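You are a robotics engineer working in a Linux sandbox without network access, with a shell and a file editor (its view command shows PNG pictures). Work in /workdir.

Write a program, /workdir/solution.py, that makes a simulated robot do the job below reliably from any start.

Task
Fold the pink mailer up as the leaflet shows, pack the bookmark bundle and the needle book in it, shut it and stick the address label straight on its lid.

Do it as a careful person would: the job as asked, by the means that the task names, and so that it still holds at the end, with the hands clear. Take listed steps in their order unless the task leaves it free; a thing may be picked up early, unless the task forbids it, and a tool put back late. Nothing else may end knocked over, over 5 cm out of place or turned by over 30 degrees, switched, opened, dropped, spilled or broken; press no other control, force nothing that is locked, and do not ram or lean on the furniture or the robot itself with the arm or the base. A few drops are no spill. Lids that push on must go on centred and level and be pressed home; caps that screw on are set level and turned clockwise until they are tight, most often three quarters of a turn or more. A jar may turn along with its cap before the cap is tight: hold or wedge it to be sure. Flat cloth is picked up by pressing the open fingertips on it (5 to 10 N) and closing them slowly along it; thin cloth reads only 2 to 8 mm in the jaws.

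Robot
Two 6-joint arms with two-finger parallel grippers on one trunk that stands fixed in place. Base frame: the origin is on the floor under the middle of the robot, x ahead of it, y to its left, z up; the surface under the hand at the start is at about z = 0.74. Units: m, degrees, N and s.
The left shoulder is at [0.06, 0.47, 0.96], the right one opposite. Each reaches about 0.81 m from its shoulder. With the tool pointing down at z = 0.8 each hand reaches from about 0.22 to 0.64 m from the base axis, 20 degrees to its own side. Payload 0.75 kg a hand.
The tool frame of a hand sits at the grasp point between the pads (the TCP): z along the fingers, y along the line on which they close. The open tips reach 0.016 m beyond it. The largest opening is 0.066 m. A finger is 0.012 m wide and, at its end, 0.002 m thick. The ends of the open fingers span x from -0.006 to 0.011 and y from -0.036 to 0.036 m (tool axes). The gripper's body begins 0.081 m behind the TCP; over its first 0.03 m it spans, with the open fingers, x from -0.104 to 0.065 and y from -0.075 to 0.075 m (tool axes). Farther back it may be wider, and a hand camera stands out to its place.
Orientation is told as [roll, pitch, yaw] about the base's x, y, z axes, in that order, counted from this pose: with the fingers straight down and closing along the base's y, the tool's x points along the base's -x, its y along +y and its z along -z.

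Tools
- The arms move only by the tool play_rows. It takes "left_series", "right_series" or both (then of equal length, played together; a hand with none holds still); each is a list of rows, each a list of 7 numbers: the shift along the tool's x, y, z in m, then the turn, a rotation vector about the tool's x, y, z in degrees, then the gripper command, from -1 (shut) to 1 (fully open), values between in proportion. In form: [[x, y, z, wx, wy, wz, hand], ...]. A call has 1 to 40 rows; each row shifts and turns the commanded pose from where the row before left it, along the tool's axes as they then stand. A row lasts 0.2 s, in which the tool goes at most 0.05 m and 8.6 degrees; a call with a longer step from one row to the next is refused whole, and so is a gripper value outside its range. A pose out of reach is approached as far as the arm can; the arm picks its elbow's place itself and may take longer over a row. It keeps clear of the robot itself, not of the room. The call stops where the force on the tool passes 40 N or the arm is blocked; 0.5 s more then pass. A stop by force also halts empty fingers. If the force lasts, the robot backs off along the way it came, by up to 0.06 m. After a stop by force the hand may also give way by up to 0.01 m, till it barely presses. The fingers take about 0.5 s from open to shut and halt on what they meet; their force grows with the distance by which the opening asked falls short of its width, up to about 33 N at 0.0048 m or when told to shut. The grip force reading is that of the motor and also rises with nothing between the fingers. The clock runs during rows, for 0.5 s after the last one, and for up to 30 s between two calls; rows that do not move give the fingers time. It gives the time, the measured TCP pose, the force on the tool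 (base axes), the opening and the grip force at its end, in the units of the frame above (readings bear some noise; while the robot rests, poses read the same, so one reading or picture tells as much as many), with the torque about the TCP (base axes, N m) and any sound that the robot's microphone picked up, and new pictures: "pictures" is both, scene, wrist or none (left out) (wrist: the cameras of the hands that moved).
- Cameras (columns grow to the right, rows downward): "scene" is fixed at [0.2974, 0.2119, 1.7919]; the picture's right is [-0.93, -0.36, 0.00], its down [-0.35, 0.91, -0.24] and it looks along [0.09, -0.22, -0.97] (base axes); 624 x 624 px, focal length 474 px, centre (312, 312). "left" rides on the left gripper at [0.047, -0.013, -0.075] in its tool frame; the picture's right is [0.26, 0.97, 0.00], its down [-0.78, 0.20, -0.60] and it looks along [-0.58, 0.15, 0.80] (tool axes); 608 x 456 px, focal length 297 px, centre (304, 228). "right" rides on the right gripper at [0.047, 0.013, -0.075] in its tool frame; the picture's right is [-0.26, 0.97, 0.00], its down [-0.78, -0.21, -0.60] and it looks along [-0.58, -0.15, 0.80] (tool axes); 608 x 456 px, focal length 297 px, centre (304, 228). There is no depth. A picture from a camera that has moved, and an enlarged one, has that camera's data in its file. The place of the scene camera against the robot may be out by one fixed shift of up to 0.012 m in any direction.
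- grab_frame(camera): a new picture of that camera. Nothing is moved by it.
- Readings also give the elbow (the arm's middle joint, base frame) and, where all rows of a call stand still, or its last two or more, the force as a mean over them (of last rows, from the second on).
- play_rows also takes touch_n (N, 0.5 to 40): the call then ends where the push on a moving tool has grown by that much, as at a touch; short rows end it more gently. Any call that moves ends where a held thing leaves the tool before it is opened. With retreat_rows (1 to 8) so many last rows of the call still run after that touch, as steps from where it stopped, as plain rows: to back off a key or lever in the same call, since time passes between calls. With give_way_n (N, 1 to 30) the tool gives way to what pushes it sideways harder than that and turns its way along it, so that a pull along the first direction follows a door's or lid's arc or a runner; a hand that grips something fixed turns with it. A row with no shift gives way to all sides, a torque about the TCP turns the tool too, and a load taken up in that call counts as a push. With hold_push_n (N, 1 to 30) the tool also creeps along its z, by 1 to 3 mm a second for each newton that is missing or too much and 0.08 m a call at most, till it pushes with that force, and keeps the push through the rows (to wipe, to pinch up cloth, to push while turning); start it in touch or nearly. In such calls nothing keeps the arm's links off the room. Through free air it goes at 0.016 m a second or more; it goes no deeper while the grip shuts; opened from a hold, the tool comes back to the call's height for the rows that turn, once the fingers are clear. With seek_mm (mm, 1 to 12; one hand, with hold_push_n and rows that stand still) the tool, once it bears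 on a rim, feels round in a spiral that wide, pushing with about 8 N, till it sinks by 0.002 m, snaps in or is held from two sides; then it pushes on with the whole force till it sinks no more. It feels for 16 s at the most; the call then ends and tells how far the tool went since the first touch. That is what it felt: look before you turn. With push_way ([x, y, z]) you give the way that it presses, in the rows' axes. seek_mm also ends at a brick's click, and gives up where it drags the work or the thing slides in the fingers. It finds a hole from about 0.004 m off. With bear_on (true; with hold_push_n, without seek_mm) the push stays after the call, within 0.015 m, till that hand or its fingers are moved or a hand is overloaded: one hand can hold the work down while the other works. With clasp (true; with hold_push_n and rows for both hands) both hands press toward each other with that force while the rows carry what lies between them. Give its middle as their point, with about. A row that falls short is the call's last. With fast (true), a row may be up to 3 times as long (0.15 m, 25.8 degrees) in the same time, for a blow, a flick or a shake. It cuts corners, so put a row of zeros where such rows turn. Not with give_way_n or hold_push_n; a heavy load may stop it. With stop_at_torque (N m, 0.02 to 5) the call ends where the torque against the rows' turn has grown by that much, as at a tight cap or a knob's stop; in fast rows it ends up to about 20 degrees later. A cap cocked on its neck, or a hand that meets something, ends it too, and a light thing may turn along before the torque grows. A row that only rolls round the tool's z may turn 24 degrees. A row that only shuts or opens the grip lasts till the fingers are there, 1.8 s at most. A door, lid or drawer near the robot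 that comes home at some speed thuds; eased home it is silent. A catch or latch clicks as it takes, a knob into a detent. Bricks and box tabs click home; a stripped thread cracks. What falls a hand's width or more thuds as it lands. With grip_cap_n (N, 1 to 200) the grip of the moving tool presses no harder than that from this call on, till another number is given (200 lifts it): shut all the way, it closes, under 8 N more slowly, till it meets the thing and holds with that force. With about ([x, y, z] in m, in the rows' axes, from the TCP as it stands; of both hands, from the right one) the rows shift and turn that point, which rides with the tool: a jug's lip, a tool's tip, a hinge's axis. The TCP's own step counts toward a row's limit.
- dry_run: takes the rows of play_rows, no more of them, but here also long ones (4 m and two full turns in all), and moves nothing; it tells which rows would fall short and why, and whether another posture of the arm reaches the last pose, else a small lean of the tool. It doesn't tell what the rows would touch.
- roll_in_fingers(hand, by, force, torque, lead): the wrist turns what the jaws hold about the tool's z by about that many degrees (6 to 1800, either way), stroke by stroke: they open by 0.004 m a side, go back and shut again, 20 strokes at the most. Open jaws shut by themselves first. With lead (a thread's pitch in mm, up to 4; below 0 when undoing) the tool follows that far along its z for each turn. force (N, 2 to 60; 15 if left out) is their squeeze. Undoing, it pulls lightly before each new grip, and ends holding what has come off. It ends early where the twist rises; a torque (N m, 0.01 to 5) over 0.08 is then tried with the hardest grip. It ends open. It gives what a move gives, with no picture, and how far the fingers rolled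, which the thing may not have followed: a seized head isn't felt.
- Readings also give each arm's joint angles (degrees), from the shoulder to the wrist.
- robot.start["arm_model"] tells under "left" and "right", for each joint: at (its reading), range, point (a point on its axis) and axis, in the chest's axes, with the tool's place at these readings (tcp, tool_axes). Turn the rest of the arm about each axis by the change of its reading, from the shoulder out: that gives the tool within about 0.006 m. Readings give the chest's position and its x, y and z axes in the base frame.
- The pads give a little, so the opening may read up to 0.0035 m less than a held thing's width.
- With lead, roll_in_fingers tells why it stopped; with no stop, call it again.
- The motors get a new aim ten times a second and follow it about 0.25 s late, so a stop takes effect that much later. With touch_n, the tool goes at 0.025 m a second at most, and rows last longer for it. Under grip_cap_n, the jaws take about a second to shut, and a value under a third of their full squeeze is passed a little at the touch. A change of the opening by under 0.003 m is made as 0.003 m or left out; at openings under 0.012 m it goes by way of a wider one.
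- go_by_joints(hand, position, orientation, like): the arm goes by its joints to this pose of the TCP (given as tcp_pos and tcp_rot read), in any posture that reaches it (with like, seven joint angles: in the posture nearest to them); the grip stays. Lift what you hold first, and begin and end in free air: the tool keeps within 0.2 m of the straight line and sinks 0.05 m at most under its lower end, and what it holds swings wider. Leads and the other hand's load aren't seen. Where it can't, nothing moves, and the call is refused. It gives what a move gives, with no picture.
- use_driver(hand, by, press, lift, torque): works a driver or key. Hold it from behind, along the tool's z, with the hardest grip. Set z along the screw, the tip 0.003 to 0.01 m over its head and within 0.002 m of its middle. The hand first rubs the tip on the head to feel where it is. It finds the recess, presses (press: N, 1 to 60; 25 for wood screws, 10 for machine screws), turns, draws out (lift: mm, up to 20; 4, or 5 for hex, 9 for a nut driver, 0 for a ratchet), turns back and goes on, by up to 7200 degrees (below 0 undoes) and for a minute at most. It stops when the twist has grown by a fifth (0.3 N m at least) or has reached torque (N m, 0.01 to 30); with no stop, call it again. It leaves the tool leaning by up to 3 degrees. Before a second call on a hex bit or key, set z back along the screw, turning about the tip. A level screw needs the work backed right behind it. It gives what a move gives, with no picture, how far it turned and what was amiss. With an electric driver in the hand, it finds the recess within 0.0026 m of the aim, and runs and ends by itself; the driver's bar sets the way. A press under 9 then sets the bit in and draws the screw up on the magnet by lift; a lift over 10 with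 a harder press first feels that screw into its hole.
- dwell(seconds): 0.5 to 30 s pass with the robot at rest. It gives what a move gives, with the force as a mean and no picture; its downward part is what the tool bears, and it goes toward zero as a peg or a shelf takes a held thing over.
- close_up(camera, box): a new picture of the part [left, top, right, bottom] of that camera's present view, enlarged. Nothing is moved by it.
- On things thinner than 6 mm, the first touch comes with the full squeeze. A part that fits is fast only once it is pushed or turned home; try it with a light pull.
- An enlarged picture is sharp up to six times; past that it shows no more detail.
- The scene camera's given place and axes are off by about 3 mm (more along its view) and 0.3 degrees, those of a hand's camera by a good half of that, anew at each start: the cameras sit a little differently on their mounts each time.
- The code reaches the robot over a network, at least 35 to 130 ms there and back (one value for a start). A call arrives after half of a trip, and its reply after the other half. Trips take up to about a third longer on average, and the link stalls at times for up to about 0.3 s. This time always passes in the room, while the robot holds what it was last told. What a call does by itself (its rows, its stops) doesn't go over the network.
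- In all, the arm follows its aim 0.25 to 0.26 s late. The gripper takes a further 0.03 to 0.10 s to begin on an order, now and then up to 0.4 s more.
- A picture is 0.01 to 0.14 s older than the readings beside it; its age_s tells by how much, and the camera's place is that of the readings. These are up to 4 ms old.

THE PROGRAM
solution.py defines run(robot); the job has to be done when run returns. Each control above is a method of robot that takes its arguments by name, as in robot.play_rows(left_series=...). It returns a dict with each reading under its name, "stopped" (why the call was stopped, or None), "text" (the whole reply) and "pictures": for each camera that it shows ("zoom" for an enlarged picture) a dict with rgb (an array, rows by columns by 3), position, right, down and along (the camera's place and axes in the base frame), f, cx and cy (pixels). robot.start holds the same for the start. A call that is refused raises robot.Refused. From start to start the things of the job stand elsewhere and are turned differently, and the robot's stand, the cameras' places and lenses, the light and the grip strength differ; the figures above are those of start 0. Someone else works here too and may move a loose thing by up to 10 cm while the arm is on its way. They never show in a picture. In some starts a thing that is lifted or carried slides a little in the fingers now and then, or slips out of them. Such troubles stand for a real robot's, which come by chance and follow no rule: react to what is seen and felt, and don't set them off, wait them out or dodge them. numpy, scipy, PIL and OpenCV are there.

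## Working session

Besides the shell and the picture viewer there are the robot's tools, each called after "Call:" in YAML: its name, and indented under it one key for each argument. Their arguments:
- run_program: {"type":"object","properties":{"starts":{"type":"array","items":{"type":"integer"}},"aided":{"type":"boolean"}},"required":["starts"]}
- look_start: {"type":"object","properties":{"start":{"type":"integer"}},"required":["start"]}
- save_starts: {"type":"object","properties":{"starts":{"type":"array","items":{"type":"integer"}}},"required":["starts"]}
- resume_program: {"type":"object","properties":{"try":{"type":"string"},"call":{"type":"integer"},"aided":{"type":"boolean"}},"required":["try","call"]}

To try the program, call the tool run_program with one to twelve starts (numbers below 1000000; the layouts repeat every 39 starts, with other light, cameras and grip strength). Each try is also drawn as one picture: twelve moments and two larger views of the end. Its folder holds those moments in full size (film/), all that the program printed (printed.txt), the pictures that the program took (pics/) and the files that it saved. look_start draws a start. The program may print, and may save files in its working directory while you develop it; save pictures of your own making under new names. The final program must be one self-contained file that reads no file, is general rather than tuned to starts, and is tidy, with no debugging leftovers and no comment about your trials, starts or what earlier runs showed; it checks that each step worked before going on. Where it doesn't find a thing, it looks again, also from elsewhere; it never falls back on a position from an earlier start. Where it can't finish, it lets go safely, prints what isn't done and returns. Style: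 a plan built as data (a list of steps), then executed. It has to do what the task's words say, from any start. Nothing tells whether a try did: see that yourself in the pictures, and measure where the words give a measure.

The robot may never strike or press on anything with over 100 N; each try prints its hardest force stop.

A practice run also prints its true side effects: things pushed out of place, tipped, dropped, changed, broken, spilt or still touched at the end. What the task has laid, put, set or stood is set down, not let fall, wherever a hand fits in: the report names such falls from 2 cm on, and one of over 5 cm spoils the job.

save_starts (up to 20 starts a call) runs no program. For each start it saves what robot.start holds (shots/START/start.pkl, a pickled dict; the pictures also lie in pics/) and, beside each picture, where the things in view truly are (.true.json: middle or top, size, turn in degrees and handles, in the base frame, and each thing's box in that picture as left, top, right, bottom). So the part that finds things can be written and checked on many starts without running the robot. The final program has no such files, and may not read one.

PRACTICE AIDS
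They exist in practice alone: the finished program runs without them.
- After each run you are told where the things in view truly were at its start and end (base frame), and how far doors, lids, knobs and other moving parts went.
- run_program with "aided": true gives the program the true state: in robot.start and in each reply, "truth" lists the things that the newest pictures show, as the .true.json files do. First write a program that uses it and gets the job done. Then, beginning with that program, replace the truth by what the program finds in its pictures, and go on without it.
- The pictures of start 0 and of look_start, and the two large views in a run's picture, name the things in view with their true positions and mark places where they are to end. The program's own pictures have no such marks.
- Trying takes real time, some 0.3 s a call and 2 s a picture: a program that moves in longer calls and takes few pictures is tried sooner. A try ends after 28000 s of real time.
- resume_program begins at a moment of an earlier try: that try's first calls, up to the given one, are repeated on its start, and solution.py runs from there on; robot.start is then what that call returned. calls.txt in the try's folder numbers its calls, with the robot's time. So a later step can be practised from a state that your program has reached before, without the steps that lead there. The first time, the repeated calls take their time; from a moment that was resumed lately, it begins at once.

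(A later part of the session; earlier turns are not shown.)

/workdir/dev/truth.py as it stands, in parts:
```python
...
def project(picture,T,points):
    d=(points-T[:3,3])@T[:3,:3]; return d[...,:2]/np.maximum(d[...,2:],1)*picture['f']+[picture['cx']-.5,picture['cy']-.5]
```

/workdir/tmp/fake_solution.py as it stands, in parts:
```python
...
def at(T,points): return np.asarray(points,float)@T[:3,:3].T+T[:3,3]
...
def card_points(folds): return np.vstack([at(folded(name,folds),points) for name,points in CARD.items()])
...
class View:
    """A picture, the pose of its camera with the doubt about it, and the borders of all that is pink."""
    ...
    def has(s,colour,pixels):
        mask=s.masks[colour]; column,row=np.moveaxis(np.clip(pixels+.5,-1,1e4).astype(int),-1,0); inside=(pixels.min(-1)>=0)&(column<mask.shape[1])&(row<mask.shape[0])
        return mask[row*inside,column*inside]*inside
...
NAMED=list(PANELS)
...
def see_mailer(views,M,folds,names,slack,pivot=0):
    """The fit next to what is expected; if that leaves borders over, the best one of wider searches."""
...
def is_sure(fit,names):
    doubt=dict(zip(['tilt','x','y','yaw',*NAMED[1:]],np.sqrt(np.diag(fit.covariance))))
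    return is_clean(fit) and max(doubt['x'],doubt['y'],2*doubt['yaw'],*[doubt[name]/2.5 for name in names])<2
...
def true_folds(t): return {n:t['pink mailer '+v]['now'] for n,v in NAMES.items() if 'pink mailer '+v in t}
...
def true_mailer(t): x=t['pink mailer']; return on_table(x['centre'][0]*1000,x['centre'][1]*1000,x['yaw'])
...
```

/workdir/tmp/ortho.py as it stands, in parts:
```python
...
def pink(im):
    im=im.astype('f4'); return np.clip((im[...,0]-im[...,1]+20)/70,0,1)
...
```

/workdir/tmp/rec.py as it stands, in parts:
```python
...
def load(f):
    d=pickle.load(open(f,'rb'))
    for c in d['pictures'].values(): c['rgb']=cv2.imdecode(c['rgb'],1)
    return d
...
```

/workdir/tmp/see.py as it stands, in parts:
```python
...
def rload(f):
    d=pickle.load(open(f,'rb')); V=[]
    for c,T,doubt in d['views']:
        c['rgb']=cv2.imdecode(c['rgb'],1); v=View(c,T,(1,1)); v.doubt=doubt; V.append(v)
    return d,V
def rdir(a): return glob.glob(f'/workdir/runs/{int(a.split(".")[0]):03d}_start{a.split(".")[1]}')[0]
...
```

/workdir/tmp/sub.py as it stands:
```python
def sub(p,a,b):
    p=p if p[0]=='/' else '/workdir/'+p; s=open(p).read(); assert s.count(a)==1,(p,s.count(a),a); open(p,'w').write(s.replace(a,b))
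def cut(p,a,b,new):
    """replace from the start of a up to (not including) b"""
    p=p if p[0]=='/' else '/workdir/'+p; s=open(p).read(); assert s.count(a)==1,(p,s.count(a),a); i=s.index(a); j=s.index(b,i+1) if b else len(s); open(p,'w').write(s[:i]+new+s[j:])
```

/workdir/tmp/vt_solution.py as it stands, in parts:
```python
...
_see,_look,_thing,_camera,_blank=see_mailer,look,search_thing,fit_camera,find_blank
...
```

```bash
cd /workdir; cat src/e_vision.py; cd tmp; python3 see.py 99.79 380 1 640 644 -f
```

```text
## Pictures
def camera_pose(picture):
    axes=np.c_[picture['right'],picture['down'],picture['along']]; return pose(np.array(picture['position'])*1000,Rotation.from_matrix(axes).as_matrix())
def shrunk(mask,size): return cv2.erode(mask.astype('u1'),np.ones((size,size),'u1'))>0
def colour_masks(rgb):
    """Tells the colours of the job apart, after taking out the cast that the green mat shows."""
    rgb=cv2.GaussianBlur(rgb.astype('f4'),(0,0),.8); red,green,blue=np.log(rgb+12).transpose(2,0,1); light=rgb.max(2); rosy=red+blue-2*green; warm=red-blue
    mat=(rosy<-np.interp(light,[35,60,110],[.55,.3,.2]))&(green-red>.09)
    if mat.mean()>.02: warm-=np.clip(np.median(warm[mat])+.12,-.12,.12)
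    pink=(rosy>np.interp(light,[40,110,160,250],[.4,.2,.12,.06]))&(warm>.2*rosy-.05); tan=(warm>np.interp(light,[200,250],[.17,.08]))&(rosy<.03)&(light>95)
    white=(light>np.clip(1.25*np.median(light[mat]) if mat.any() else 0,150,225))&(np.abs(rosy)<.14)&(np.abs(warm)<.13)&~pink
    return {'any':light>=0,'light':light,'rosy':rosy,'pink':pink,'green':mat,'pale':(light>130)&~pink&~mat,'white':white,'tan':tan,'purple':(rosy>.35)&(warm<0)&(light>50),'dark':(light<140)&~mat&~pink,'not green':~mat,
            'bright':5*green}
class View:
    """A picture, the pose of its camera with the doubt about it, and the borders of all that is pink."""
    def __init__(s,picture,T,doubt):
        s.T=T; s.doubt=np.repeat(doubt,3); s.f=picture['f']; s.centre=np.array([picture['cx'],picture['cy']])-.5; s.masks=colour_masks(picture['rgb']); pink=s.masks['pink']
        s.masks['mat']=shrunk(s.masks['green'],5); s.masks['solid']=shrunk(pink,3)|shrunk(s.masks['green'],3)|shrunk(s.masks['pale'],7)
        borders=cv2.findContours(pink.astype('u1'),cv2.RETR_LIST,cv2.CHAIN_APPROX_NONE)[0]; pixels=np.vstack([np.zeros((1,2),int)]+[x[::3,0] for x in borders if len(x)>90])
        down,right=np.gradient(cv2.GaussianBlur(pink.astype('f4'),(0,0),1.8)); normals=-np.stack([right,down],2)[pixels[:,1],pixels[:,0]]; sharp=np.linalg.norm(normals,axis=1)
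        normals/=sharp[:,None]+1e-9; beyond=pixels[:,None]+normals[:,None]*np.arange(2,32)[:,None]; solid=s.has('solid',beyond); first=solid.argmax(1)
        contrast=s.has('rosy',pixels-4*normals)-s.has('rosy',beyond[:,:4]).min(1); good=solid.any(1)&(sharp>.09)&s.has('pink',pixels-4*normals)&(contrast>.1)
        s.pixels,s.normals,s.gaps=(pixels+.8*normals)[good],normals[good],first[good]  # gaps: how wide the cut edge looks
        behind=beyond[np.arange(len(first)),first]; s.on_mat=(s.has('green',behind)&(s.has('light',behind)<s.has('light',pixels-4*normals)))[good]
    def project(s,points,T=None):
        """The pixels of these points, and how many mm a pixel spans at each; that is 0 behind the camera."""
        local=at(inv(s.T if T is None else T),points); span=np.where(local[...,2]>15,local[...,2]/s.f,0)
        return local[...,:2]/np.maximum(span,1e-4)[...,None]+np.where(span>0,0,1e6)[...,None]+s.centre,span
    def has(s,colour,pixels):
        mask=s.masks[colour]; column,row=np.moveaxis(np.clip(pixels+.5,-1,1e4).astype(int),-1,0); inside=(pixels.min(-1)>=0)&(column<mask.shape[1])&(row<mask.shape[0])
        return mask[row*inside,column*inside]*inside
    def shows(s,colour,points): return s.has(colour,s.project(points)[0])
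    def project_edges(s,points,ways,outward,T=None):
        """The pixels of points on edges, the spans of these pixels, and the normals that point out of the card."""
        pixels,span=s.project(points,T); normals=(s.project(points+.1*ways,T)[0]-pixels)[...,::-1]*[1,-1]
        normals*=np.sign((normals*(s.project(points+.1*outward,T)[0]-pixels)).sum(-1,keepdims=True))/(np.linalg.norm(normals,axis=-1,keepdims=True)+1e-9)
        return pixels,span,normals
def hand_view(arm,picture):
    mounted=inv(fk(arm.h,arm.q))@camera_pose(picture); return View(picture,fk(arm.h,arm.q+arm.offset)@mounted@arm.mount,(1.5,.4))
def scene_view(rig,picture): return View(picture,rig.scene_pose,(.5,.03))
def view_from(rig,h): return hand_view(rig.arm[h],rig.call('grab_frame',camera=h)['pictures'][h])
def take_views(rig,points,hands=HANDS):
    """New pictures from the scene camera, zoomed in on the points, and from these hands."""
    local=at(inv(rig.scene_pose),points); pixels=local[:,:2]/local[:,2:]*rig.scene['f']+[rig.scene['cx'],rig.scene['cy']]; size=np.array(rig.scene['rgb'].shape[1::-1])
    box=np.r_[np.clip(pixels.min(0)-25,0,size-110),np.clip(pixels.max(0)+25,110,size)]; picture=rig.call('close_up',camera='scene',box=box.astype(int).tolist())['pictures']['zoom']
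    return [scene_view(rig,picture)]+[view_from(rig,h) for h in hands]
## Seeing the mailer
NAMED=list(PANELS)
def lineage(name): return [] if name is None else [*lineage(PANELS[name][0]),name]
CARRIES=np.array([[a in lineage(b) for b in NAMED] for a in NAMED])  # which panels turn with each crease
def crease_range(name):
    ranges={'ear':(-80,168),'lid':(-75,92),'outer':(-4,100),'top':(-4,112),'inner':(-4,112),'tuck':(-10,130),'wing':(-10,165)}
    return ranges.get(name.split()[-1],(-4,165))
def panel_edges():
    """Points along all edges, the way along and the way out at each, its panel, and whether it lies on a crease."""
    parts=[]
    for number,(name,(_,hinge,way,polygon)) in enumerate(PANELS.items()):
        points,ways=outline(polygon,2.5); outward=ways[:,::-1]*[1,-1]*np.sign(cv2.contourArea(np.array(polygon,'f4'),True))
        def on_crease(hinge,way): return (np.abs((points-hinge)@way)<1.5)&(np.abs(ways@way)<.1)
        own=~np.any([on_crease(*panel[1:3]) for panel in PANELS.values() if panel[0]==name]+[np.zeros(len(points),bool)],0); zero=np.zeros(len(points))
        parts.append(np.c_[points,zero+THICK/2,ways,zero,outward,zero,zero+number,on_crease(hinge,way) if way else zero][own])
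    parts=np.vstack(parts); return parts[:,:3],parts[:,3:6],parts[:,6:9],parts[:,9].astype(int),parts[:,10]>0
EDGE,EDGE_WAY,EDGE_OUT,EDGE_PANEL,ON_CREASE=panel_edges()
PARENT=np.array([NAMED.index(panel[0] or 'base') for panel in PANELS.values()])
def panel_map():
    chart=np.full((600,600),255,'u1')
    for number,panel in enumerate(PANELS.values()): cv2.fillPoly(chart,[np.round(np.array(panel[3])+300).astype('i4')],number)
    return chart
PANEL_MAP=panel_map()
def panel_frames(M,folds): return np.array([M@folded(name,folds) for name in NAMED])
def visible_edges(frames,eye):
    """The edges that an eye sees: which ones they are, their points, ways along and ways out."""
    R,origin=frames[:,:3,:3],frames[:,:3,3]; eyes=np.einsum('pji,pj->pi',R,eye-origin)-THICK/2*EZ; facing=np.sign(eyes[:,2])
    face=EDGE+np.outer(facing[EDGE_PANEL]*~ON_CREASE,THICK/2*EZ); points,ways,outward=[np.einsum('nij,nj->ni',R[EDGE_PANEL],x) for x in(face,EDGE_WAY,EDGE_OUT)]; points+=origin[EDGE_PANEL]
    rays=(points-eye)@R; share=-eyes[:,2:]/np.where(np.abs(rays[...,2])>1e-6,rays[...,2],1e-6); column,row=np.moveaxis(np.clip(eyes[:,None,:2]+share[...,None]*rays[...,:2]+300.5,0,599).astype(int),-1,0)
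    panels=np.arange(len(frames))[:,None]; hidden=(PANEL_MAP[row,column]==panels)&(panels!=EDGE_PANEL)&(share>0)&((1-share)*np.linalg.norm(points-eye,axis=1)>2.5)
    seen=np.flatnonzero(~hidden.any(0)&(~ON_CREASE|(facing!=facing[PARENT])[EDGE_PANEL]))
    return seen,points[seen],ways[seen],outward[seen]
Match=namedtuple('Match','miss near length panel slope')
def match(view,T,frames,reach):
    """Pairs the pink borders of a view with the edges of the model.

    For each border point: how far it misses its edge, whether it is near enough to count, the length of border that it
    stands for, its panel, and how the miss grows with a shift and a turn of that panel.
    """
    seen,points,ways,outward=visible_edges(frames,T[:3,3]); pixels,span,normals=view.project_edges(points,ways,outward,T); weight=2*reach/max(np.median(span),.15)+6
    distance,pair=cKDTree(np.c_[pixels,weight*normals]).query(np.c_[view.pixels,weight*view.normals]); span,normals,points=span[pair],normals[pair],points[pair]
    miss=((pixels[pair]-view.pixels)*normals).sum(1)*span+THICK/2*ON_CREASE[seen[pair]]
    near=(span>0)&(distance*span<2*reach+3*span+2)&((normals*view.normals).sum(1)>.7)&(view.gaps*span<THICK+4*span+.5)
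    slope=np.c_[normals,-((pixels[pair]-view.centre)*normals).sum(1)/view.f]@T[:3,:3].T
    return Match(miss,near,np.minimum(3*span,3),EDGE_PANEL[seen[pair]],np.c_[slope,np.radians(np.cross(points,slope))])
def turn_about(point,axis): return np.r_[np.radians(np.cross(point,axis)),axis]
def disturbed(T,x): return pose(T[:3,3]+x[:3],rotation(x[3:])@T[:3,:3])
Fit=namedtuple('Fit','mailer folds cameras covariance explained stray')
def fit_mailer(views,M,folds,doubt,start=12,pivot=0):
    """Moves and folds the model till its edges lie on the borders in the views.

    doubt is that of x, y, yaw and each crease. A mailer that is held by a wall may also tip about it: pivot is its x.
    """
    doubt=np.r_[2 if pivot else .05,doubt,*[view.doubt for view in views]]; x=np.zeros(len(doubt)); n=len(NAMED)+3
    free=np.transpose([np.subtract(crease_range(name),folds[name]) for name in NAMED[1:]])
    for reach in[*np.geomspace(start,1,int(3*np.log(start))+2),1,1]:
        mailer=shift(*x[1:3],0)@M@Rz(x[3])@shift(pivot,0,0)@Ry(x[0])@shift(-pivot,0,0); angles={**folds,**{name:folds[name]+turn for name,turn in zip(NAMED[1:],x[4:])}}; frames=panel_frames(mailer,angles)
        cameras=[disturbed(view.T,change) for view,change in zip(views,x[n:].reshape(-1,6))]; matches=[match(view,T,frames,reach) for view,T in zip(views,cameras)]
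        motions=[turn_about(at(mailer,pivot*EX),mailer[:3,1]),np.r_[EX,0,0,0],np.r_[EY,0,0,0],turn_about(mailer[:3,3],EZ)]
        motions+=[turn_about(at(F,(*hinge,THICK/2)),F[:3,:2]@[way[1],-way[0]]) for F,(_,hinge,way,_) in zip(frames[1:],list(PANELS.values())[1:])]
        weight=np.diag(doubt**-2.); pull=weight@x
        for i,(m,T) in enumerate(zip(matches,cameras)):
            J=np.zeros((len(m.miss),len(x))); J[:,:n]=m.slope@np.transpose(motions)*CARRIES[[0,0,0,*range(len(NAMED))]][:,m.panel].T
            J[:,n+6*i:n+6*i+6]=-m.slope@np.transpose([np.r_[axis,0,0,0] for axis in np.eye(3)]+[turn_about(T[:3,3],axis) for axis in np.eye(3)])
            w=m.near*m.length/12/max(reach/2,.7)**2/(1+(m.miss/reach/1.5)**2)**2; weight+=J.T@(w[:,None]*J); pull+=J.T@(w*m.miss)
        over=np.zeros(len(x)); over[4:n]=x[4:n]-np.clip(x[4:n],*free); weight+=np.diag(over!=0); x-=np.linalg.solve(weight,pull+over)
    explained=stray=0
    for view,m in zip(views,matches):
        fits=m.near&(np.abs(m.miss)<2); explained+=m.length@fits; stray+=m.length@(view.on_mat&(view.gaps<4)&~fits)
    return Fit(mailer,angles,cameras,np.linalg.inv(weight),explained,stray)
def search_crease(views,M,folds,name,trust):
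    """The angle at which the card beyond a crease best meets the borders left over, and avoids the bare mat."""
    number=NAMED.index(name); frames=panel_frames(M,folds); carried=CARRIES[number]; angles=np.arange(*crease_range(name),3.)
    turns=np.array([M@folded(name,{**folds,name:angle})@inv(frames[number]) for angle in angles]); edges=np.flatnonzero(carried[EDGE_PANEL]&~ON_CREASE)[::2]
    points,ways,outward=[np.einsum('aij,njk,nk->ani',turns[:,:3,:3],frames[EDGE_PANEL[edges],:3,:3],x[edges],optimize=True) for x in(EDGE,EDGE_WAY,EDGE_OUT)]
    points+=np.array([at(T,frames[EDGE_PANEL[edges],:3,3]) for T in turns]); card=np.vstack([at(F,CARD[n][::3]) for F,n,moves in zip(frames,NAMED,carried) if moves]); card=np.array([at(T,card) for T in turns])
    score=-trust*np.minimum(np.abs(angles-folds[name])/30,1)-(card[...,2]<TABLE-3).sum(1)
    for view in views:
        m=match(view,view.T,frames,2); free=~(m.near&(np.abs(m.miss)<2.5)&~carried[m.panel]); pixels,span,normals=view.project_edges(points,ways,outward)
        distance,pair=cKDTree(np.vstack([view.pixels[free],(-1e3,-1e3)])).query(pixels,distance_upper_bound=40); partner=np.vstack([view.normals[free],np.zeros((2,2))])[pair]
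        score+=(np.clip(1.3-np.minimum(distance,99)*span/4,0,1)*((partner*normals).sum(-1)>.9)).sum(1)-view.shows('mat',card).sum(1)
    return angles[np.argmax(score)]
def grid_around(T,*steps):
    """Poses on a grid of shifts and turns about T; steps gives the extent and the pitch for x, y and yaw."""
    x,y,yaw=np.array(np.meshgrid(*[np.arange(-(extent//pitch),extent//pitch+1)*pitch for extent,pitch in steps])).reshape(3,-1)
    grid=np.tile(np.eye(4),(len(x),1,1)); grid[:,0,0]=grid[:,1,1]=cosd(yaw); grid[:,1,0]=sind(yaw); grid[:,0,1]=-sind(yaw); grid[:,0,3]=x; grid[:,1,3]=y
    return T@grid
def placed(poses,points): return points@poses[:,:3,:3].transpose(0,2,1)+poses[:,None,:3,3]
def search_mailer(views,M,folds,extent,turn):
    """The pose near M at which the card covers most pink and least mat."""
    card=card_points(folds)[::12]
    for steps in([(extent,16)]*2+[(turn,8)],[(16,5)]*2+[(8,2.5)]):
        poses=grid_around(M,*steps); points=placed(poses,card); score=0
        for view in views: pixels=view.project(points)[0]; score+=view.has('pink',pixels).sum(1)-2*view.has('mat',pixels).sum(1)
        M=poses[np.argmax(score)]
    return M
def worth(fit): return fit.explained-fit.stray
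def loose_creases(folds):
    """The creases that no locked side holds fast."""
    locked=[side for side in LETTER.values() if folds[side+'outer']>80 and folds[side+'inner']>75]
    return [name for name in NAMED[1:] if 'wing' in name or not(name[:2] in locked or locked and name in('front','back'))]
def see_mailer(views,M,folds,names,slack,pivot=0):
    """The fit next to what is expected; if that leaves borders over, the best one of wider searches."""
    def fitted(M,folds,names,start): return fit_mailer(views,M,folds,[8*slack,8*slack,4*slack]+[15 if name in names else 5 if name in loose_creases(folds) else 1.5 for name in NAMED[1:]],start,pivot)
    def refolded(fit,names,trust):
        for name in names:
            angle=search_crease(views,fit.mailer,fit.folds,name,trust)
            if abs(angle-fit.folds[name])>4 and worth(other:=fitted(fit.mailer,{**fit.folds,name:angle},names,6))>worth(fit)+2*trust: fit=other
        return fit
    fit=refolded(fitted(M,folds,names,6+4*min(slack,3)),names,4)
    if not is_clean(fit): fit=max(fit,refolded(fitted(search_mailer(views,M,folds,130,40),folds,names,12),names,4),key=worth)
    if not is_clean(fit): fit=refolded(fit,loose_creases(folds),12)
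    return fit
def is_clean(fit): return fit.stray<.12*fit.explained
## Seeing the other things
Patch=namedtuple('Patch','colour size depth y',defaults=(0,0))  # the top of a block of one colour
PATCHES={'bookmark bundle':[Patch('tan',(32,46)),Patch('bright',(132,46),16)],'needle book':[Patch('purple',(76,52),16)],'tray':[Patch('not green',(170,230),13)],
         'label':[Patch('white',(90,70))],'feeder':[Patch('white',(90,70)),Patch('dark',(120,118),75,48)]}
CORNERS=np.array([(-1,-1,0),(1,-1,0),(1,1,0),(-1,1,0)])
def around(T,distance): return at(T,distance*CORNERS)
def outline_seen(view,poses,name,inset):
    """For each pose of a thing, the share of its outline along which its colour is seen inside and not outside."""
    shares=[]
    for colour,size,depth,y in PATCHES[name]:
        points,ways=outline(CORNERS[:,:2]*size/2+[0,y],min(size)/(3 if inset>5 else 9)); inward=ways[:,::-1]*[-1,1]
        inside,outside=[[view.project(placed(poses,np.c_[points+d*inward,np.full(len(points),z)]))[0] for z in {0,-depth}] for d in(inset,-inset)]
        shown=[view.has(colour,np.array(pixels)).min(0) for pixels in(inside,outside)]
        shares.append((np.clip(1.*shown[0]-shown[1],-1,1)*view.has('any',np.array(inside+outside)).all(0)).mean(1))
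    return np.mean(shares,0)
def search_thing(views,name,T,extent,turn):
    """The pose in the plane of T at which the views best show a thing's top, and how much of its outline is seen."""
    for reach,angle,pitch,step in((extent,turn,8,10),(10,10,2.5,2.5),(3,3,.75,.75)):
        poses=grid_around(T,(reach,pitch),(reach,pitch),(angle,step)); scores=sum(outline_seen(view,poses,name,max(.8*pitch,1.2)) for view in views)
        best=inv(T)@(poses[np.argmax(scores)] if pitch>5 else np.average(poses,0,np.exp((scores-scores.max())/.02))); T=T@shift(*best[:2,3],0)@Rz(yaw_of(best))
    return T,max(outline_seen(view,T[None],name,3)[0] for view in views)
0640_look.pkl 850 2 RT=90/95 RW=165/12 LT=90/96 LI=90/85
0644_look.pkl 1180 7 RT=90/95 RW=165/12 LT=90/95 LI=90/85
```

View /workdir/tmp/sheet.png

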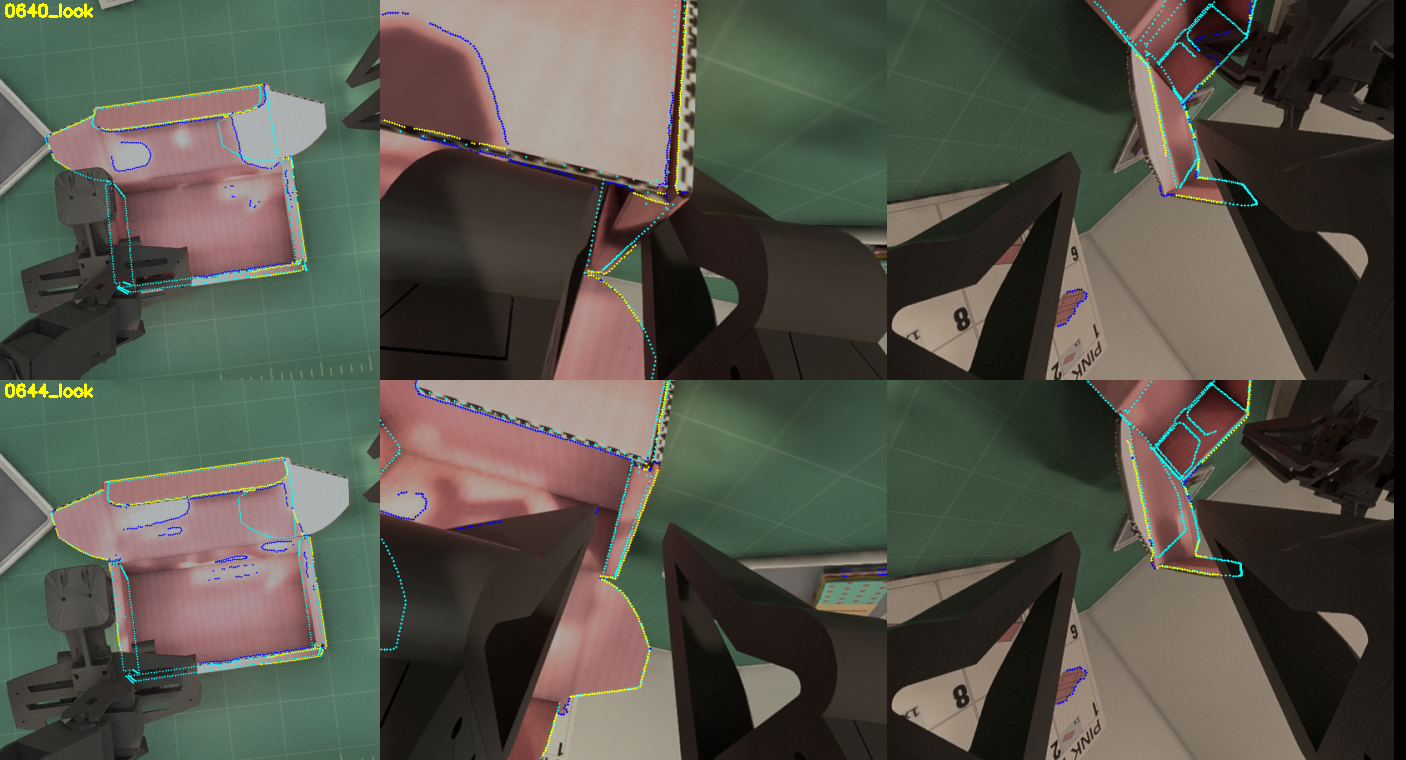

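```bash
cd /workdir/tmp; cat > t38.py <<'EOF'
from see import *
R=rdir('99.79'); d,V=rload(R+'/rec_0640_look.pkl')
im=V[0].picture['rgb']; print(im.shape); s=im.shape[0]/380
for x in range(200,335,8): print(x,im[int(130*s),int(x*s)],V[0].masks['pink'][int(130*s),int(x*s)],end=' | ')
print(); im=V[2].picture['rgb']; s=456/380
for x in range(250,300,3): print(x,im[int(110*s),int(x*s)],V[2].masks['pink'][int(110*s),int(x*s)],end=' | ')
print(); im=V[1].picture['rgb']
for x in range(60,310,14): print(x,im[int(60*s),int(x*s)],V[1].masks['pink'][int(60*s),int(x*s)],end=' | ')
# how much of the true card is not pink but bright, per run
print()
for R in sorted(glob.glob('/workdir/runs/099_*')+glob.glob('/workdir/runs/089_*')):
    out=[]
    for f in sorted(glob.glob(R+'/rec_*_look.pkl'))[::9]:
        d=pickle.load(open(f,'rb')); c,T,doubt=d['views'][0]; c['rgb']=cv2.imdecode(c['rgb'],1); v=View(c,T,(1,1)); M,folds=d['args'][:2]
        px=v.project(at(M,card_points(folds)))[0]; v.masks['b']=(c['rgb'].min(2)>215)&~v.masks['pink']; out.append(int(100*v.has('b',px).mean()))
    print(R[-12:],out)
EOF
python3 t38.py
```

```text
(624, 624, 3)
200 [234 174 179] True | 208 [234 175 180] True | 216 [231 172 177] True | 224 [234 175 180] True | 232 [248 209 208] True | 240 [245 252 251] False | 248 [245 255 255] False | 256 [245 252 252] False | 264 [246 253 252] False | 272 [252 255 255] False | 280 [245 255 255] False | 288 [243 254 251] False | 296 [245 254 253] False | 304 [246 255 255] False | 312 [246 254 255] False | 320 [249 255 255] False | 328 [105 131 106] False | 
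250 [104  89  72] False | 253 [223 200 181] False | 256 [250 226 215] False | 259 [249 228 219] False | 262 [248 228 217] False | 265 [250 233 222] False | 268 [250 231 219] False | 271 [251 219 204] True | 274 [237 168 155] True | 277 [222 144 138] True | 280 [219 145 140] True | 283 [216 142 137] True | 286 [214 140 136] True | 289 [212 139 132] True | 292 [218 142 137] True | 295 [212 137 130] True | 298 [206 152 138] True | 
60 [139  87  86] True | 74 [147  92  91] True | 88 [217 140 134] True | 102 [255 227 214] False | 116 [255 235 223] False | 130 [255 236 222] False | 144 [255 240 226] False | 158 [255 239 226] False | 172 [255 238 224] False | 186 [255 234 219] False | 200 [253 236 224] False | 214 [254 234 220] False | 228 [255 234 218] False | 242 [255 237 223] False | 256 [255 233 218] False | 270 [255 224 207] False | 284 [254 216 200] True | 298 [83 33 27] True | 
/089_start11 [0, 0, 0, 0, 0, 0, 0, 0, 0, 0, 1, 0, 2, 2]
/089_start17 [1, 0, 1, 0, 0, 1, 1, 0, 0, 0, 1, 1, 2, 0]
/089_start19 [28, 2, 1, 2, 0, 0, 1, 1, 1, 1, 0, 0, 1, 2]
/089_start23 [1, 3, 0, 0, 0, 1, 2, 1, 1, 0, 3, 1, 6, 7]
/089_start25 [2, 1, 0, 0, 0, 0, 0, 0, 2, 0, 1, 1, 3, 9]
/089_start27 [0, 0, 0, 0, 1, 0, 1, 0, 0, 0, 0, 1, 0]
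/089_start29 [2, 2, 3, 2, 0, 1, 3, 2, 1, 0, 1, 0, 1, 2, 0]
s/089_start3 [4, 3, 3, 2, 0, 6, 7, 0, 3, 1, 0, 0, 1, 0]
/089_start30 [0, 0, 0, 0, 1, 0, 1, 0, 1, 0, 1, 0, 1, 7]
/089_start32 [6, 9, 6, 10, 17, 6, 2, 2, 6, 0, 0, 9, 0]
/089_start34 [12, 18, 8, 2, 0, 3, 6, 0, 0, 1, 0, 1, 1, 1, 1]
s/089_start7 [0, 0, 0, 0, 0, 0, 0, 0, 0, 0, 0, 0, 0, 0]
099_start102 [0, 0, 0, 0, 0, 0, 1, 1, 0, 0, 0, 1, 1, 0]
/099_start39 [2, 2, 3, 1, 1, 2, 2, 1, 1, 1, 1, 2, 4, 2]
/099_start44 [0, 0, 0, 0, 0, 0, 1, 0, 0, 0, 1, 0, 1, 10]
/099_start47 [0, 7, 22, 1, 0, 0, 1, 0, 1, 1, 2, 1, 5, 0]
/099_start51 [0, 2, 0, 1, 0, 3, 3, 4, 3, 29, 16, 12, 23, 27]
/099_start53 [0, 0, 0, 0, 0, 0, 0, 0, 0, 0, 1, 1, 2, 0]
/099_start55 [0, 0, 0, 0, 0, 1, 1, 0, 0, 0, 0, 1, 0, 0]
/099_start60 [3, 2, 0, 1, 0, 2, 2, 1, 1, 0, 0, 2, 2, 10]
/099_start61 [0, 0, 0, 3, 5, 2, 4, 0, 2, 1, 1, 3, 3, 1]
/099_start70 [0, 0, 0, 0, 1, 1, 0, 0, 0, 0, 1, 0, 0]
/099_start72 [0, 0, 0, 0, 0, 0, 0, 0, 0, 0, 0, 0, 1, 2]
/099_start79 [2, 10, 20, 14, 17, 23, 18, 19, 12, 13, 7, 10, 15, 0, 19]
```

```bash
cd /workdir/tmp; cat > t39.py <<'EOF'
"""python3 t39.py tag runs... : refits all recorded looks, saves results"""
from see import *
import sys,multiprocessing as mp
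def one(f):
    d,V=rload(f); fit=see_mailer(V,*d['args']); names=d['args'][2]; t=d['truth']; tf=true_folds(t); sg=dict(zip(NAMED[1:],np.sqrt(np.diag(fit.covariance))[4:]))
    return f[14:],dict(step=d['step'],names=names,folds=fit.folds,exp=d['args'][1],tf=tf,sg=sg,M=fit.mailer,TM=true_mailer(t) if 'pink mailer' in t else None,ex=fit.explained,st=fit.stray,sure=is_sure(fit,names))
if __name__=='__main__':
    F=[f for r in sys.argv[2:] for f in sorted(glob.glob(f'/workdir/runs/{r}/rec_*_look.pkl'))]; t0=time.time()
    with mp.Pool(2) as p: out=dict(p.map(one,F,8))
    pickle.dump(out,open(f'/workdir/tmp/fits_{sys.argv[1]}.pkl','wb')); print(len(F),'looks',round(time.time()-t0),'s')
EOF
cat > t40.py <<'EOF'
import pickle,sys,numpy as np
A,B=[pickle.load(open(f'/workdir/tmp/fits_{t}.pkl','rb')) for t in sys.argv[1:3]]; K=[k for k in A if k in B]; lim=float(sys.argv[3]) if len(sys.argv)>3 else 9
ab=lambda n:''.join(w[0] for w in n.split()).upper() if ' ' in n else n
for D in(A,B):
    e=np.array([D[k]['folds'][n]-D[k]['tf'][n] for k in K for n in D[k]['names'] if n in D[k]['tf']]); o=np.array([D[k]['folds'][n]-D[k]['tf'][n] for k in K for n in D[k]['tf'] if n not in D[k]['names'] and D[k]['sg'][n]<2])
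    P={}
    for k in K:
        if D[k]['TM'] is not None: P.setdefault(k.split('/')[0],[]).append(np.r_[(D[k]['M']-D[k]['TM'])[:2,3]])
    p=np.vstack([np.array(v)-np.median(v,0) for v in P.values()])
    print(len(K),'named rms %.2f >5: %d >10: %d >20: %d'%(np.sqrt(np.mean(np.minimum(e**2,100))),*[(abs(e)>x).sum() for x in(5,10,20)]),'| other >10: %d >20: %d'%tuple((abs(o)>x).sum() for x in(10,20)),'| unsure',sum(not D[k]['sure'] for k in K),'| explained %.0f stray %.1f'%(np.mean([D[k]['ex'] for k in K]),np.mean([D[k]['st'] for k in K])),'| pos',p.std(0).round(2),(np.linalg.norm(p,axis=1)>6).sum())
for k in K:
    a,b=A[k],B[k]; s=[f"{ab(n)}{'*'*(n in a['names'])} t{v:.0f} e{a['exp'][n]:.0f}: {a['folds'][n]:.0f}(s{a['sg'][n]:.0f})>{b['folds'][n]:.0f}(s{b['sg'][n]:.0f})" for n,v in a['tf'].items() if (n in a['names'] or min(a['sg'][n],b['sg'][n])<2) and max(abs(a['folds'][n]-v),abs(b['folds'][n]-v))>lim and (abs(a['folds'][n]-b['folds'][n])>4 or n in a['names'] and abs(b['folds'][n]-v)>15)]
    if s or np.linalg.norm((a['M']-b['M'])[:2,3])>4 or a['sure']!=b['sure']: print(k[:-9],a['step'][:22],f"{a['ex']:.0f}/{a['st']:.0f}>{b['ex']:.0f}/{b['st']:.0f}",'d%.0f'%np.linalg.norm((a['M']-b['M'])[:2,3]),'' if a['sure']==b['sure'] else f"sure>{b['sure']}",*s)
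EOF
timeout 570 python3 t39.py old '099_*' 089_start19 089_start32 089_start34 089_start3
```

```text
1962 looks 186 s
```

```bash
cd /workdir; python3 - <<'EOF'
import sys; sys.path.insert(0,'tmp')
from sub import *
p='src/e_vision.py'
sub(p,"""    return {'any':light>=0,""","""    glare=cv2.morphologyEx(((light>235)&(rgb.min(2)>200)).astype('u1'),cv2.MORPH_OPEN,np.ones((7,7),'u1'))>0
    return {'any':light>=0,'glare':glare,""")
sub(p,'''the borders of all that is pink."""''','''the borders of all that is pink or washed out by glare."""''')
sub(p,"pink=s.masks['pink']\n","pink=s.masks['pink']; card=pink|s.masks['glare']\n")
sub(p,"cv2.findContours(pink.astype('u1')","cv2.findContours(card.astype('u1')")
sub(p,"cv2.GaussianBlur(pink.astype('f4'),(0,0),1.8)","cv2.GaussianBlur(card.astype('f4'),(0,0),1.8)")
cut(p,"        contrast=s.has('rosy'","    def project(s","""        inside=pixels-4*normals; behind=beyond[np.arange(len(first)),first]; by_mat=s.has('green',behind)&(s.has('light',behind)<s.has('light',inside))
        pink_edge=s.has('pink',inside)&(s.has('rosy',inside)-s.has('rosy',beyond[:,:4]).min(1)>.1); good=solid.any(1)&(sharp>.09)&(pink_edge|s.has('glare',inside)&by_mat)
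        s.pixels,s.normals,s.on_mat,s.gaps=(pixels+.8*normals)[good],normals[good],(pink_edge&by_mat)[good],first[good]  # gaps: how wide the cut edge looks
""")
EOF
cd tmp; timeout 570 python3 t39.py new '099_*' 089_start19 089_start32 089_start34 089_start3; python3 t40.py old new 12 | cut -c1-200 | head -70
```

```text
1962 looks 210 s
1962 named rms 3.63 >5: 163 >10: 126 >20: 85 | other >10: 79 >20: 17 | unsure 138 | explained 1192 stray 27.4 | pos [1.03 0.62] 4
1962 named rms 3.54 >5: 154 >10: 119 >20: 77 | other >10: 78 >20: 18 | unsure 130 | explained 1210 stray 28.1 | pos [0.98 0.66] 3
099_start102/rec_0401 roll the left side in  1058/22>1058/22 d0  LI* t99 e62: 73(s11)>73(s11)
099_start102/rec_0413 roll the left side in  980/19>980/19 d0  LT* t95 e54: 66(s10)>66(s10)
099_start102/rec_0574 roll the right side in 831/19>819/19 d0  RI* t100 e62: 72(s11)>72(s11)
099_start102/rec_0586 roll the right side in 757/19>748/19 d0  RT* t95 e54: 63(s11)>62(s11) RI* t84 e62: 67(s11)>67(s11)
099_start39/rec_0368 fold the left front ea 1318/33>1320/33 d0  LFE* t97 e30: 30(s15)>30(s15)
099_start39/rec_0448 roll the left side in  645/24>652/24 d1  LT* t79 e54: 50(s14)>59(s9) LI* t100 e62: 59(s15)>66(s11)
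099_start39/rec_0460 roll the left side in  543/23>543/23 d0  LT* t95 e54: 54(s15)>54(s15) LI* t86 e62: 62(s15)>62(s15)
099_start39/rec_0802 shut the lid 648/3>669/10 d0  tuck t118 e113: 118(s1)>105(s1)
099_start44/rec_0423 roll the left side in  942/26>940/26 d0  LI* t100 e62: 73(s15)>73(s15)
099_start44/rec_0435 roll the left side in  859/22>860/22 d0  LT* t95 e54: 74(s11)>74(s11)
099_start44/rec_0551 roll the right side in 754/24>759/24 d0  RI* t100 e62: 78(s11)>78(s11)
099_start44/rec_0563 roll the right side in 696/20>693/24 d0  RT* t95 e54: 72(s11)>72(s11)
099_start47/rec_0424 roll the left side in  893/27>896/25 d0  LT* t80 e54: 53(s14)>53(s14) LI* t99 e62: 60(s15)>60(s15)
099_start47/rec_0436 roll the left side in  837/22>837/22 d0  LT* t95 e54: 54(s15)>54(s15) LI* t84 e62: 62(s15)>62(s15)
099_start47/rec_0556 roll the right side in 847/21>857/23 d0  RI* t100 e62: 72(s11)>71(s11)
099_start47/rec_0568 roll the right side in 750/18>759/18 d0  RT* t94 e54: 73(s11)>73(s11)
099_start51/rec_0426 roll the left side in  752/17>929/19 d0  LT* t80 e54: 58(s10)>58(s10) LI* t100 e62: 65(s11)>65(s11)
099_start51/rec_0440 roll the left side in  710/16>883/16 d0  LT* t94 e54: 56(s12)>54(s15) LI* t86 e62: 64(s12)>62(s15)
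099_start51/rec_0475 fold the right front e 770/40>1077/34 d1 sure>True RFE* t96 e30: 32(s6)>95(s1)
099_start51/rec_0555 roll the right side in 513/5>846/5 d0  RI* t100 e62: 74(s11)>74(s11)
099_start51/rec_0568 roll the right side in 458/3>788/7 d0  RT* t95 e54: 69(s11)>67(s10) RI* t84 e62: 77(s11)>72(s11)
099_start51/rec_0571 bend the tuck flap 471/6>764/8 d0 sure>True
099_start51/rec_0583 bend the tuck flap 451/18>846/7 d2 sure>True
099_start51/rec_0639 fold the left wing in 1049/13>1069/15 d1 sure>True
099_start51/rec_0787 shut the lid 467/6>542/6 d0 sure>True
099_start51/rec_0850 let go of the label 755/18>797/16 d5 
099_start53/rec_0028 raise the back wall 1911/126>1906/311 d0 sure>False
099_start53/rec_0326 fold the left front ea 1406/52>1406/265 d0 sure>False
099_start53/rec_0372 raise the left side 1329/54>1327/228 d0 sure>False
099_start53/rec_0426 roll the left side in  1053/24>1053/24 d0  LI* t105 e62: 79(s11)>79(s11)
099_start53/rec_0440 roll the left side in  1054/18>1054/18 d0  LI* t96 e62: 77(s11)>77(s11)
099_start53/rec_0570 roll the right side in 788/14>783/14 d0  RT* t80 e54: 58(s10)>58(s10) RI* t100 e62: 65(s11)>65(s11)
099_start53/rec_0582 roll the right side in 725/9>722/9 d0  RT* t91 e54: 53(s11)>53(s11) RI* t88 e62: 61(s12)>61(s12)
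099_start53/rec_0725 set the mailer out for 960/58>1024/212 d1 sure>False
099_start53/rec_0728 pack the bookmark bund 1034/33>1034/221 d0 sure>False
099_start53/rec_0815 peel the label off its 774/9>878/106 d0 sure>False
099_start55/rec_0443 roll the left side in  803/79>803/79 d0  LT* t81 e54: 51(s15)>51(s15) LI* t98 e62: 59(s15)>59(s15)
099_start55/rec_0455 roll the left side in  806/21>806/21 d0  LT* t95 e54: 79(s11)>79(s11)
099_start55/rec_0580 roll the right side in 834/19>819/19 d0  RI* t101 e62: 85(s11)>85(s11)
099_start55/rec_0592 roll the right side in 763/19>738/19 d0  RT* t92 e54: 75(s11)>75(s11)
099_start60/rec_0423 roll the left side in  923/20>925/20 d0  LI* t100 e62: 80(s11)>80(s11)
099_start60/rec_0435 roll the left side in  840/19>842/19 d0  LT* t94 e54: 69(s10)>69(s10)
099_start60/rec_0559 roll the right side in 800/28>795/28 d0  RT* t79 e54: 60(s10)>60(s10) RI* t100 e62: 67(s11)>67(s11)
099_start60/rec_0572 roll the right side in 706/26>697/27 d0  RT* t94 e54: 65(s9)>66(s9) RI* t85 e62: 69(s13)>69(s13)
099_start61/rec_0425 roll the left side in  851/25>853/25 d0  LT* t80 e54: 61(s14)>59(s11) LI* t100 e62: 65(s15)>64(s12)
099_start61/rec_0437 roll the left side in  779/18>776/18 d0  LT* t95 e54: 55(s11)>55(s12) LI* t84 e62: 63(s11)>62(s12)
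099_start61/rec_0565 roll the right side in 802/19>796/19 d0  RI* t100 e62: 81(s11)>81(s11)
099_start61/rec_0577 roll the right side in 721/19>720/19 d0  RT* t92 e54: 74(s11)>74(s11)
099_start70/rec_0378 roll the left side in  826/25>826/25 d0  LT* t80 e54: 57(s13)>57(s13) LI* t99 e62: 64(s15)>64(s15)
099_start70/rec_0390 roll the left side in  866/22>866/22 d0  LT* t95 e54: 75(s11)>75(s11)
099_start70/rec_0524 roll the right side in 759/26>751/26 d0  RT* t79 e54: 53(s14)>53(s14) RI* t100 e62: 61(s15)>61(s15)
099_start70/rec_0536 roll the right side in 630/20>624/18 d0  RT* t95 e54: 54(s12)>54(s12) RI* t85 e62: 62(s9)>62(s9)
099_start72/rec_0427 roll the left side in  818/24>818/24 d0  LT* t80 e54: 52(s13)>52(s13) LI* t100 e62: 60(s15)>60(s15)
099_start72/rec_0439 roll the left side in  750/18>750/18 d0  LT* t95 e54: 54(s15)>54(s15) LI* t84 e62: 62(s15)>62(s15)
099_start72/rec_0566 roll the right side in 846/19>846/19 d0  RI* t100 e62: 75(s11)>75(s11)
099_start72/rec_0578 roll the right side in 781/20>779/20 d0  RT* t89 e54: 69(s10)>69(s10) RI* t90 e62: 74(s11)>74(s11)
099_start79/rec_0360 fold the left back ear 884/18>1283/13 d0 sure>True
099_start79/rec_0366 fold the left back ear 986/14>1335/15 d1  LBE* t-34 e-34: 65(s4)>-35(s1)
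099_start79/rec_0411 raise the left side 735/14>1185/14 d0 sure>True
099_start79/rec_0452 roll the left side in  782/29>966/27 d0  LT* t80 e54: 58(s11)>73(s10) LI* t100 e62: 63(s13)>82(s11)
099_start79/rec_0466 roll the left side in  728/18>906/20 d0  LT* t95 e54: 67(s11)>69(s11)
099_start79/rec_0587 roll the right side in 643/31>769/33 d0  RI* t99 e62: 72(s11)>77(s11)
099_start79/rec_0599 roll the right side in 504/43>707/8 d3  RT* t95 e54: 48(s14)>67(s11) RI* t84 e62: 57(s14)>73(s11)
099_start79/rec_0602 bend the tuck flap 551/50>667/8 d9 
099_start79/rec_0605 bend the tuck flap 556/49>666/8 d9 
099_start79/rec_0629 fold the right wing in 947/8>1093/5 d0 sure>True
099_start79/rec_0640 fold the right wing in 850/2>997/5 d2  RW* t12 e13: 165(s1)>10(s1)
099_start79/rec_0644 fold the right wing in 1180/7>1258/7 d0  RW* t12 e165: 165(s1)>10(s1)
```

```bash
cd /workdir/tmp; python3 t40.py old new 12 | grep -v "roll the" | cut -c1-200 | tail -n +24; python3 see.py 99.53 330 1 326 815 -f
```

```text
099_start79/rec_0644 fold the right wing in 1180/7>1258/7 d0  RW* t12 e165: 165(s1)>10(s1)
099_start79/rec_0778 shut the lid 508/18>606/7 d0  tuck t98 e95: 110(s2)>97(s1)
099_start79/rec_0824 shut the lid 509/59>751/62 d0  lid* t92 e84: 76(s2)>81(s3)
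099_start79/rec_0849 shut the lid 509/69>759/62 d3 sure>True lid* t92 e84: 69(s2)>74(s2) tuck* t88 e98: 105(s1)>104(s1)
099_start79/rec_0870 shut the lid 972/122>1016/118 d0 sure>True
099_start79/rec_0948 rub the label down 966/45>966/39 d5 
089_start19/rec_0821 lay the label on the l 431/19>412/38 d13 sure>False
089_start19/rec_0825 lay the label on the l 396/15>421/15 d1 sure>True
089_start34/rec_0387 raise the left side 1312/26>1430/28 d0 sure>True
089_start34/rec_0822 shut the lid 673/4>636/40 d0  LW t94 e91: 91(s5)>77(s1)
089_start34/rec_0890 lay the label on the l 548/70>575/35 d1 sure>True lid t78 e90: 92(s1)>55(s1)
089_start34/rec_0906 lay the label on the l 494/61>490/47 d3 sure>True
089_start3/rec_0459 fold the right front e 645/19>653/21 d0 sure>True
0326_look.pkl 1406 265 RO=-4/-0
0815_look.pkl 878 106 lid=52/92
```

View /workdir/tmp/sheet.png

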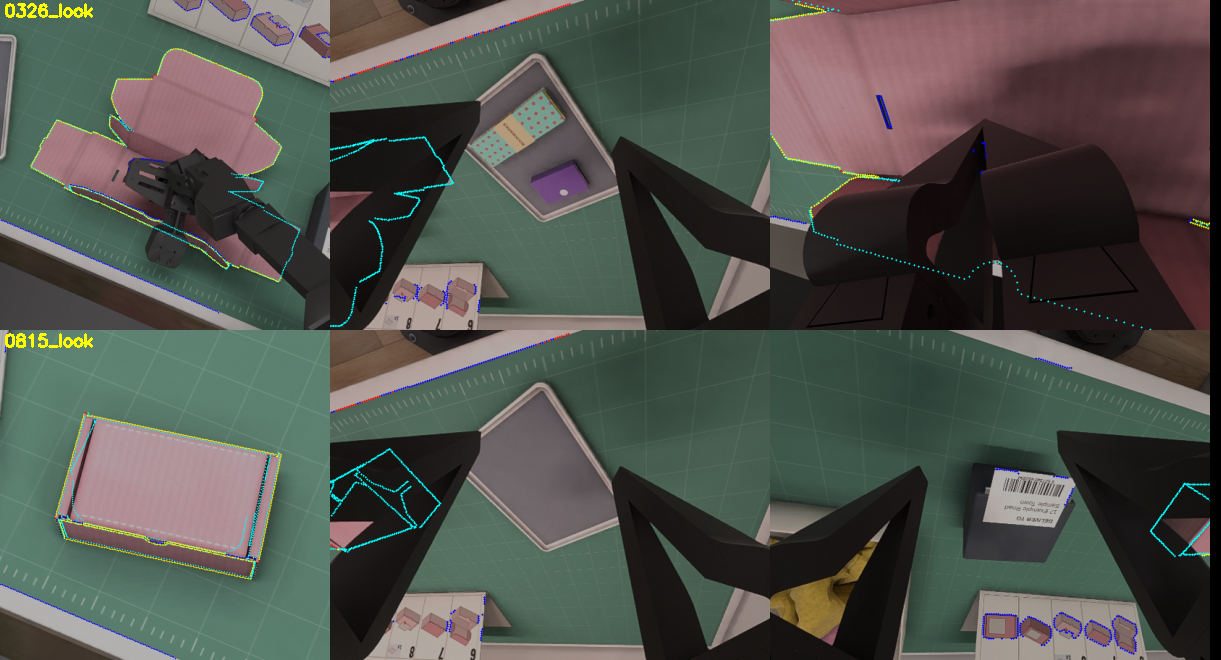

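```bash
cd /workdir; python3 - <<'EOF'
import sys; sys.path.insert(0,'tmp')
from sub import *
p='src/e_vision.py'
sub(p,"(pink_edge&by_mat)[good]","(pink_edge&by_mat&(s.has('rosy',inside)>.2))[good]")
EOF
cd tmp; python3 see.py 89.19 330 1 821 825 -f; cp sheet.png s1.png; python3 see.py 99.51 330 1 850 -f; cp sheet.png s2.png;  python3 see.py 89.34 330 1 822 -f; python3 -c "
import cv2,numpy as np
cv2.imwrite('sheet.png',np.vstack([cv2.imread(f) for f in('s1.png','s2.png','sheet.png')]))"
```

```text
0821_look.pkl 412 36 RI=90/86
0825_look.pkl 421 15 RI=90/86
0850_look.pkl 797 16
0822_look.pkl 636 40 RT=90/94 RI=90/85 LW=77/94
```

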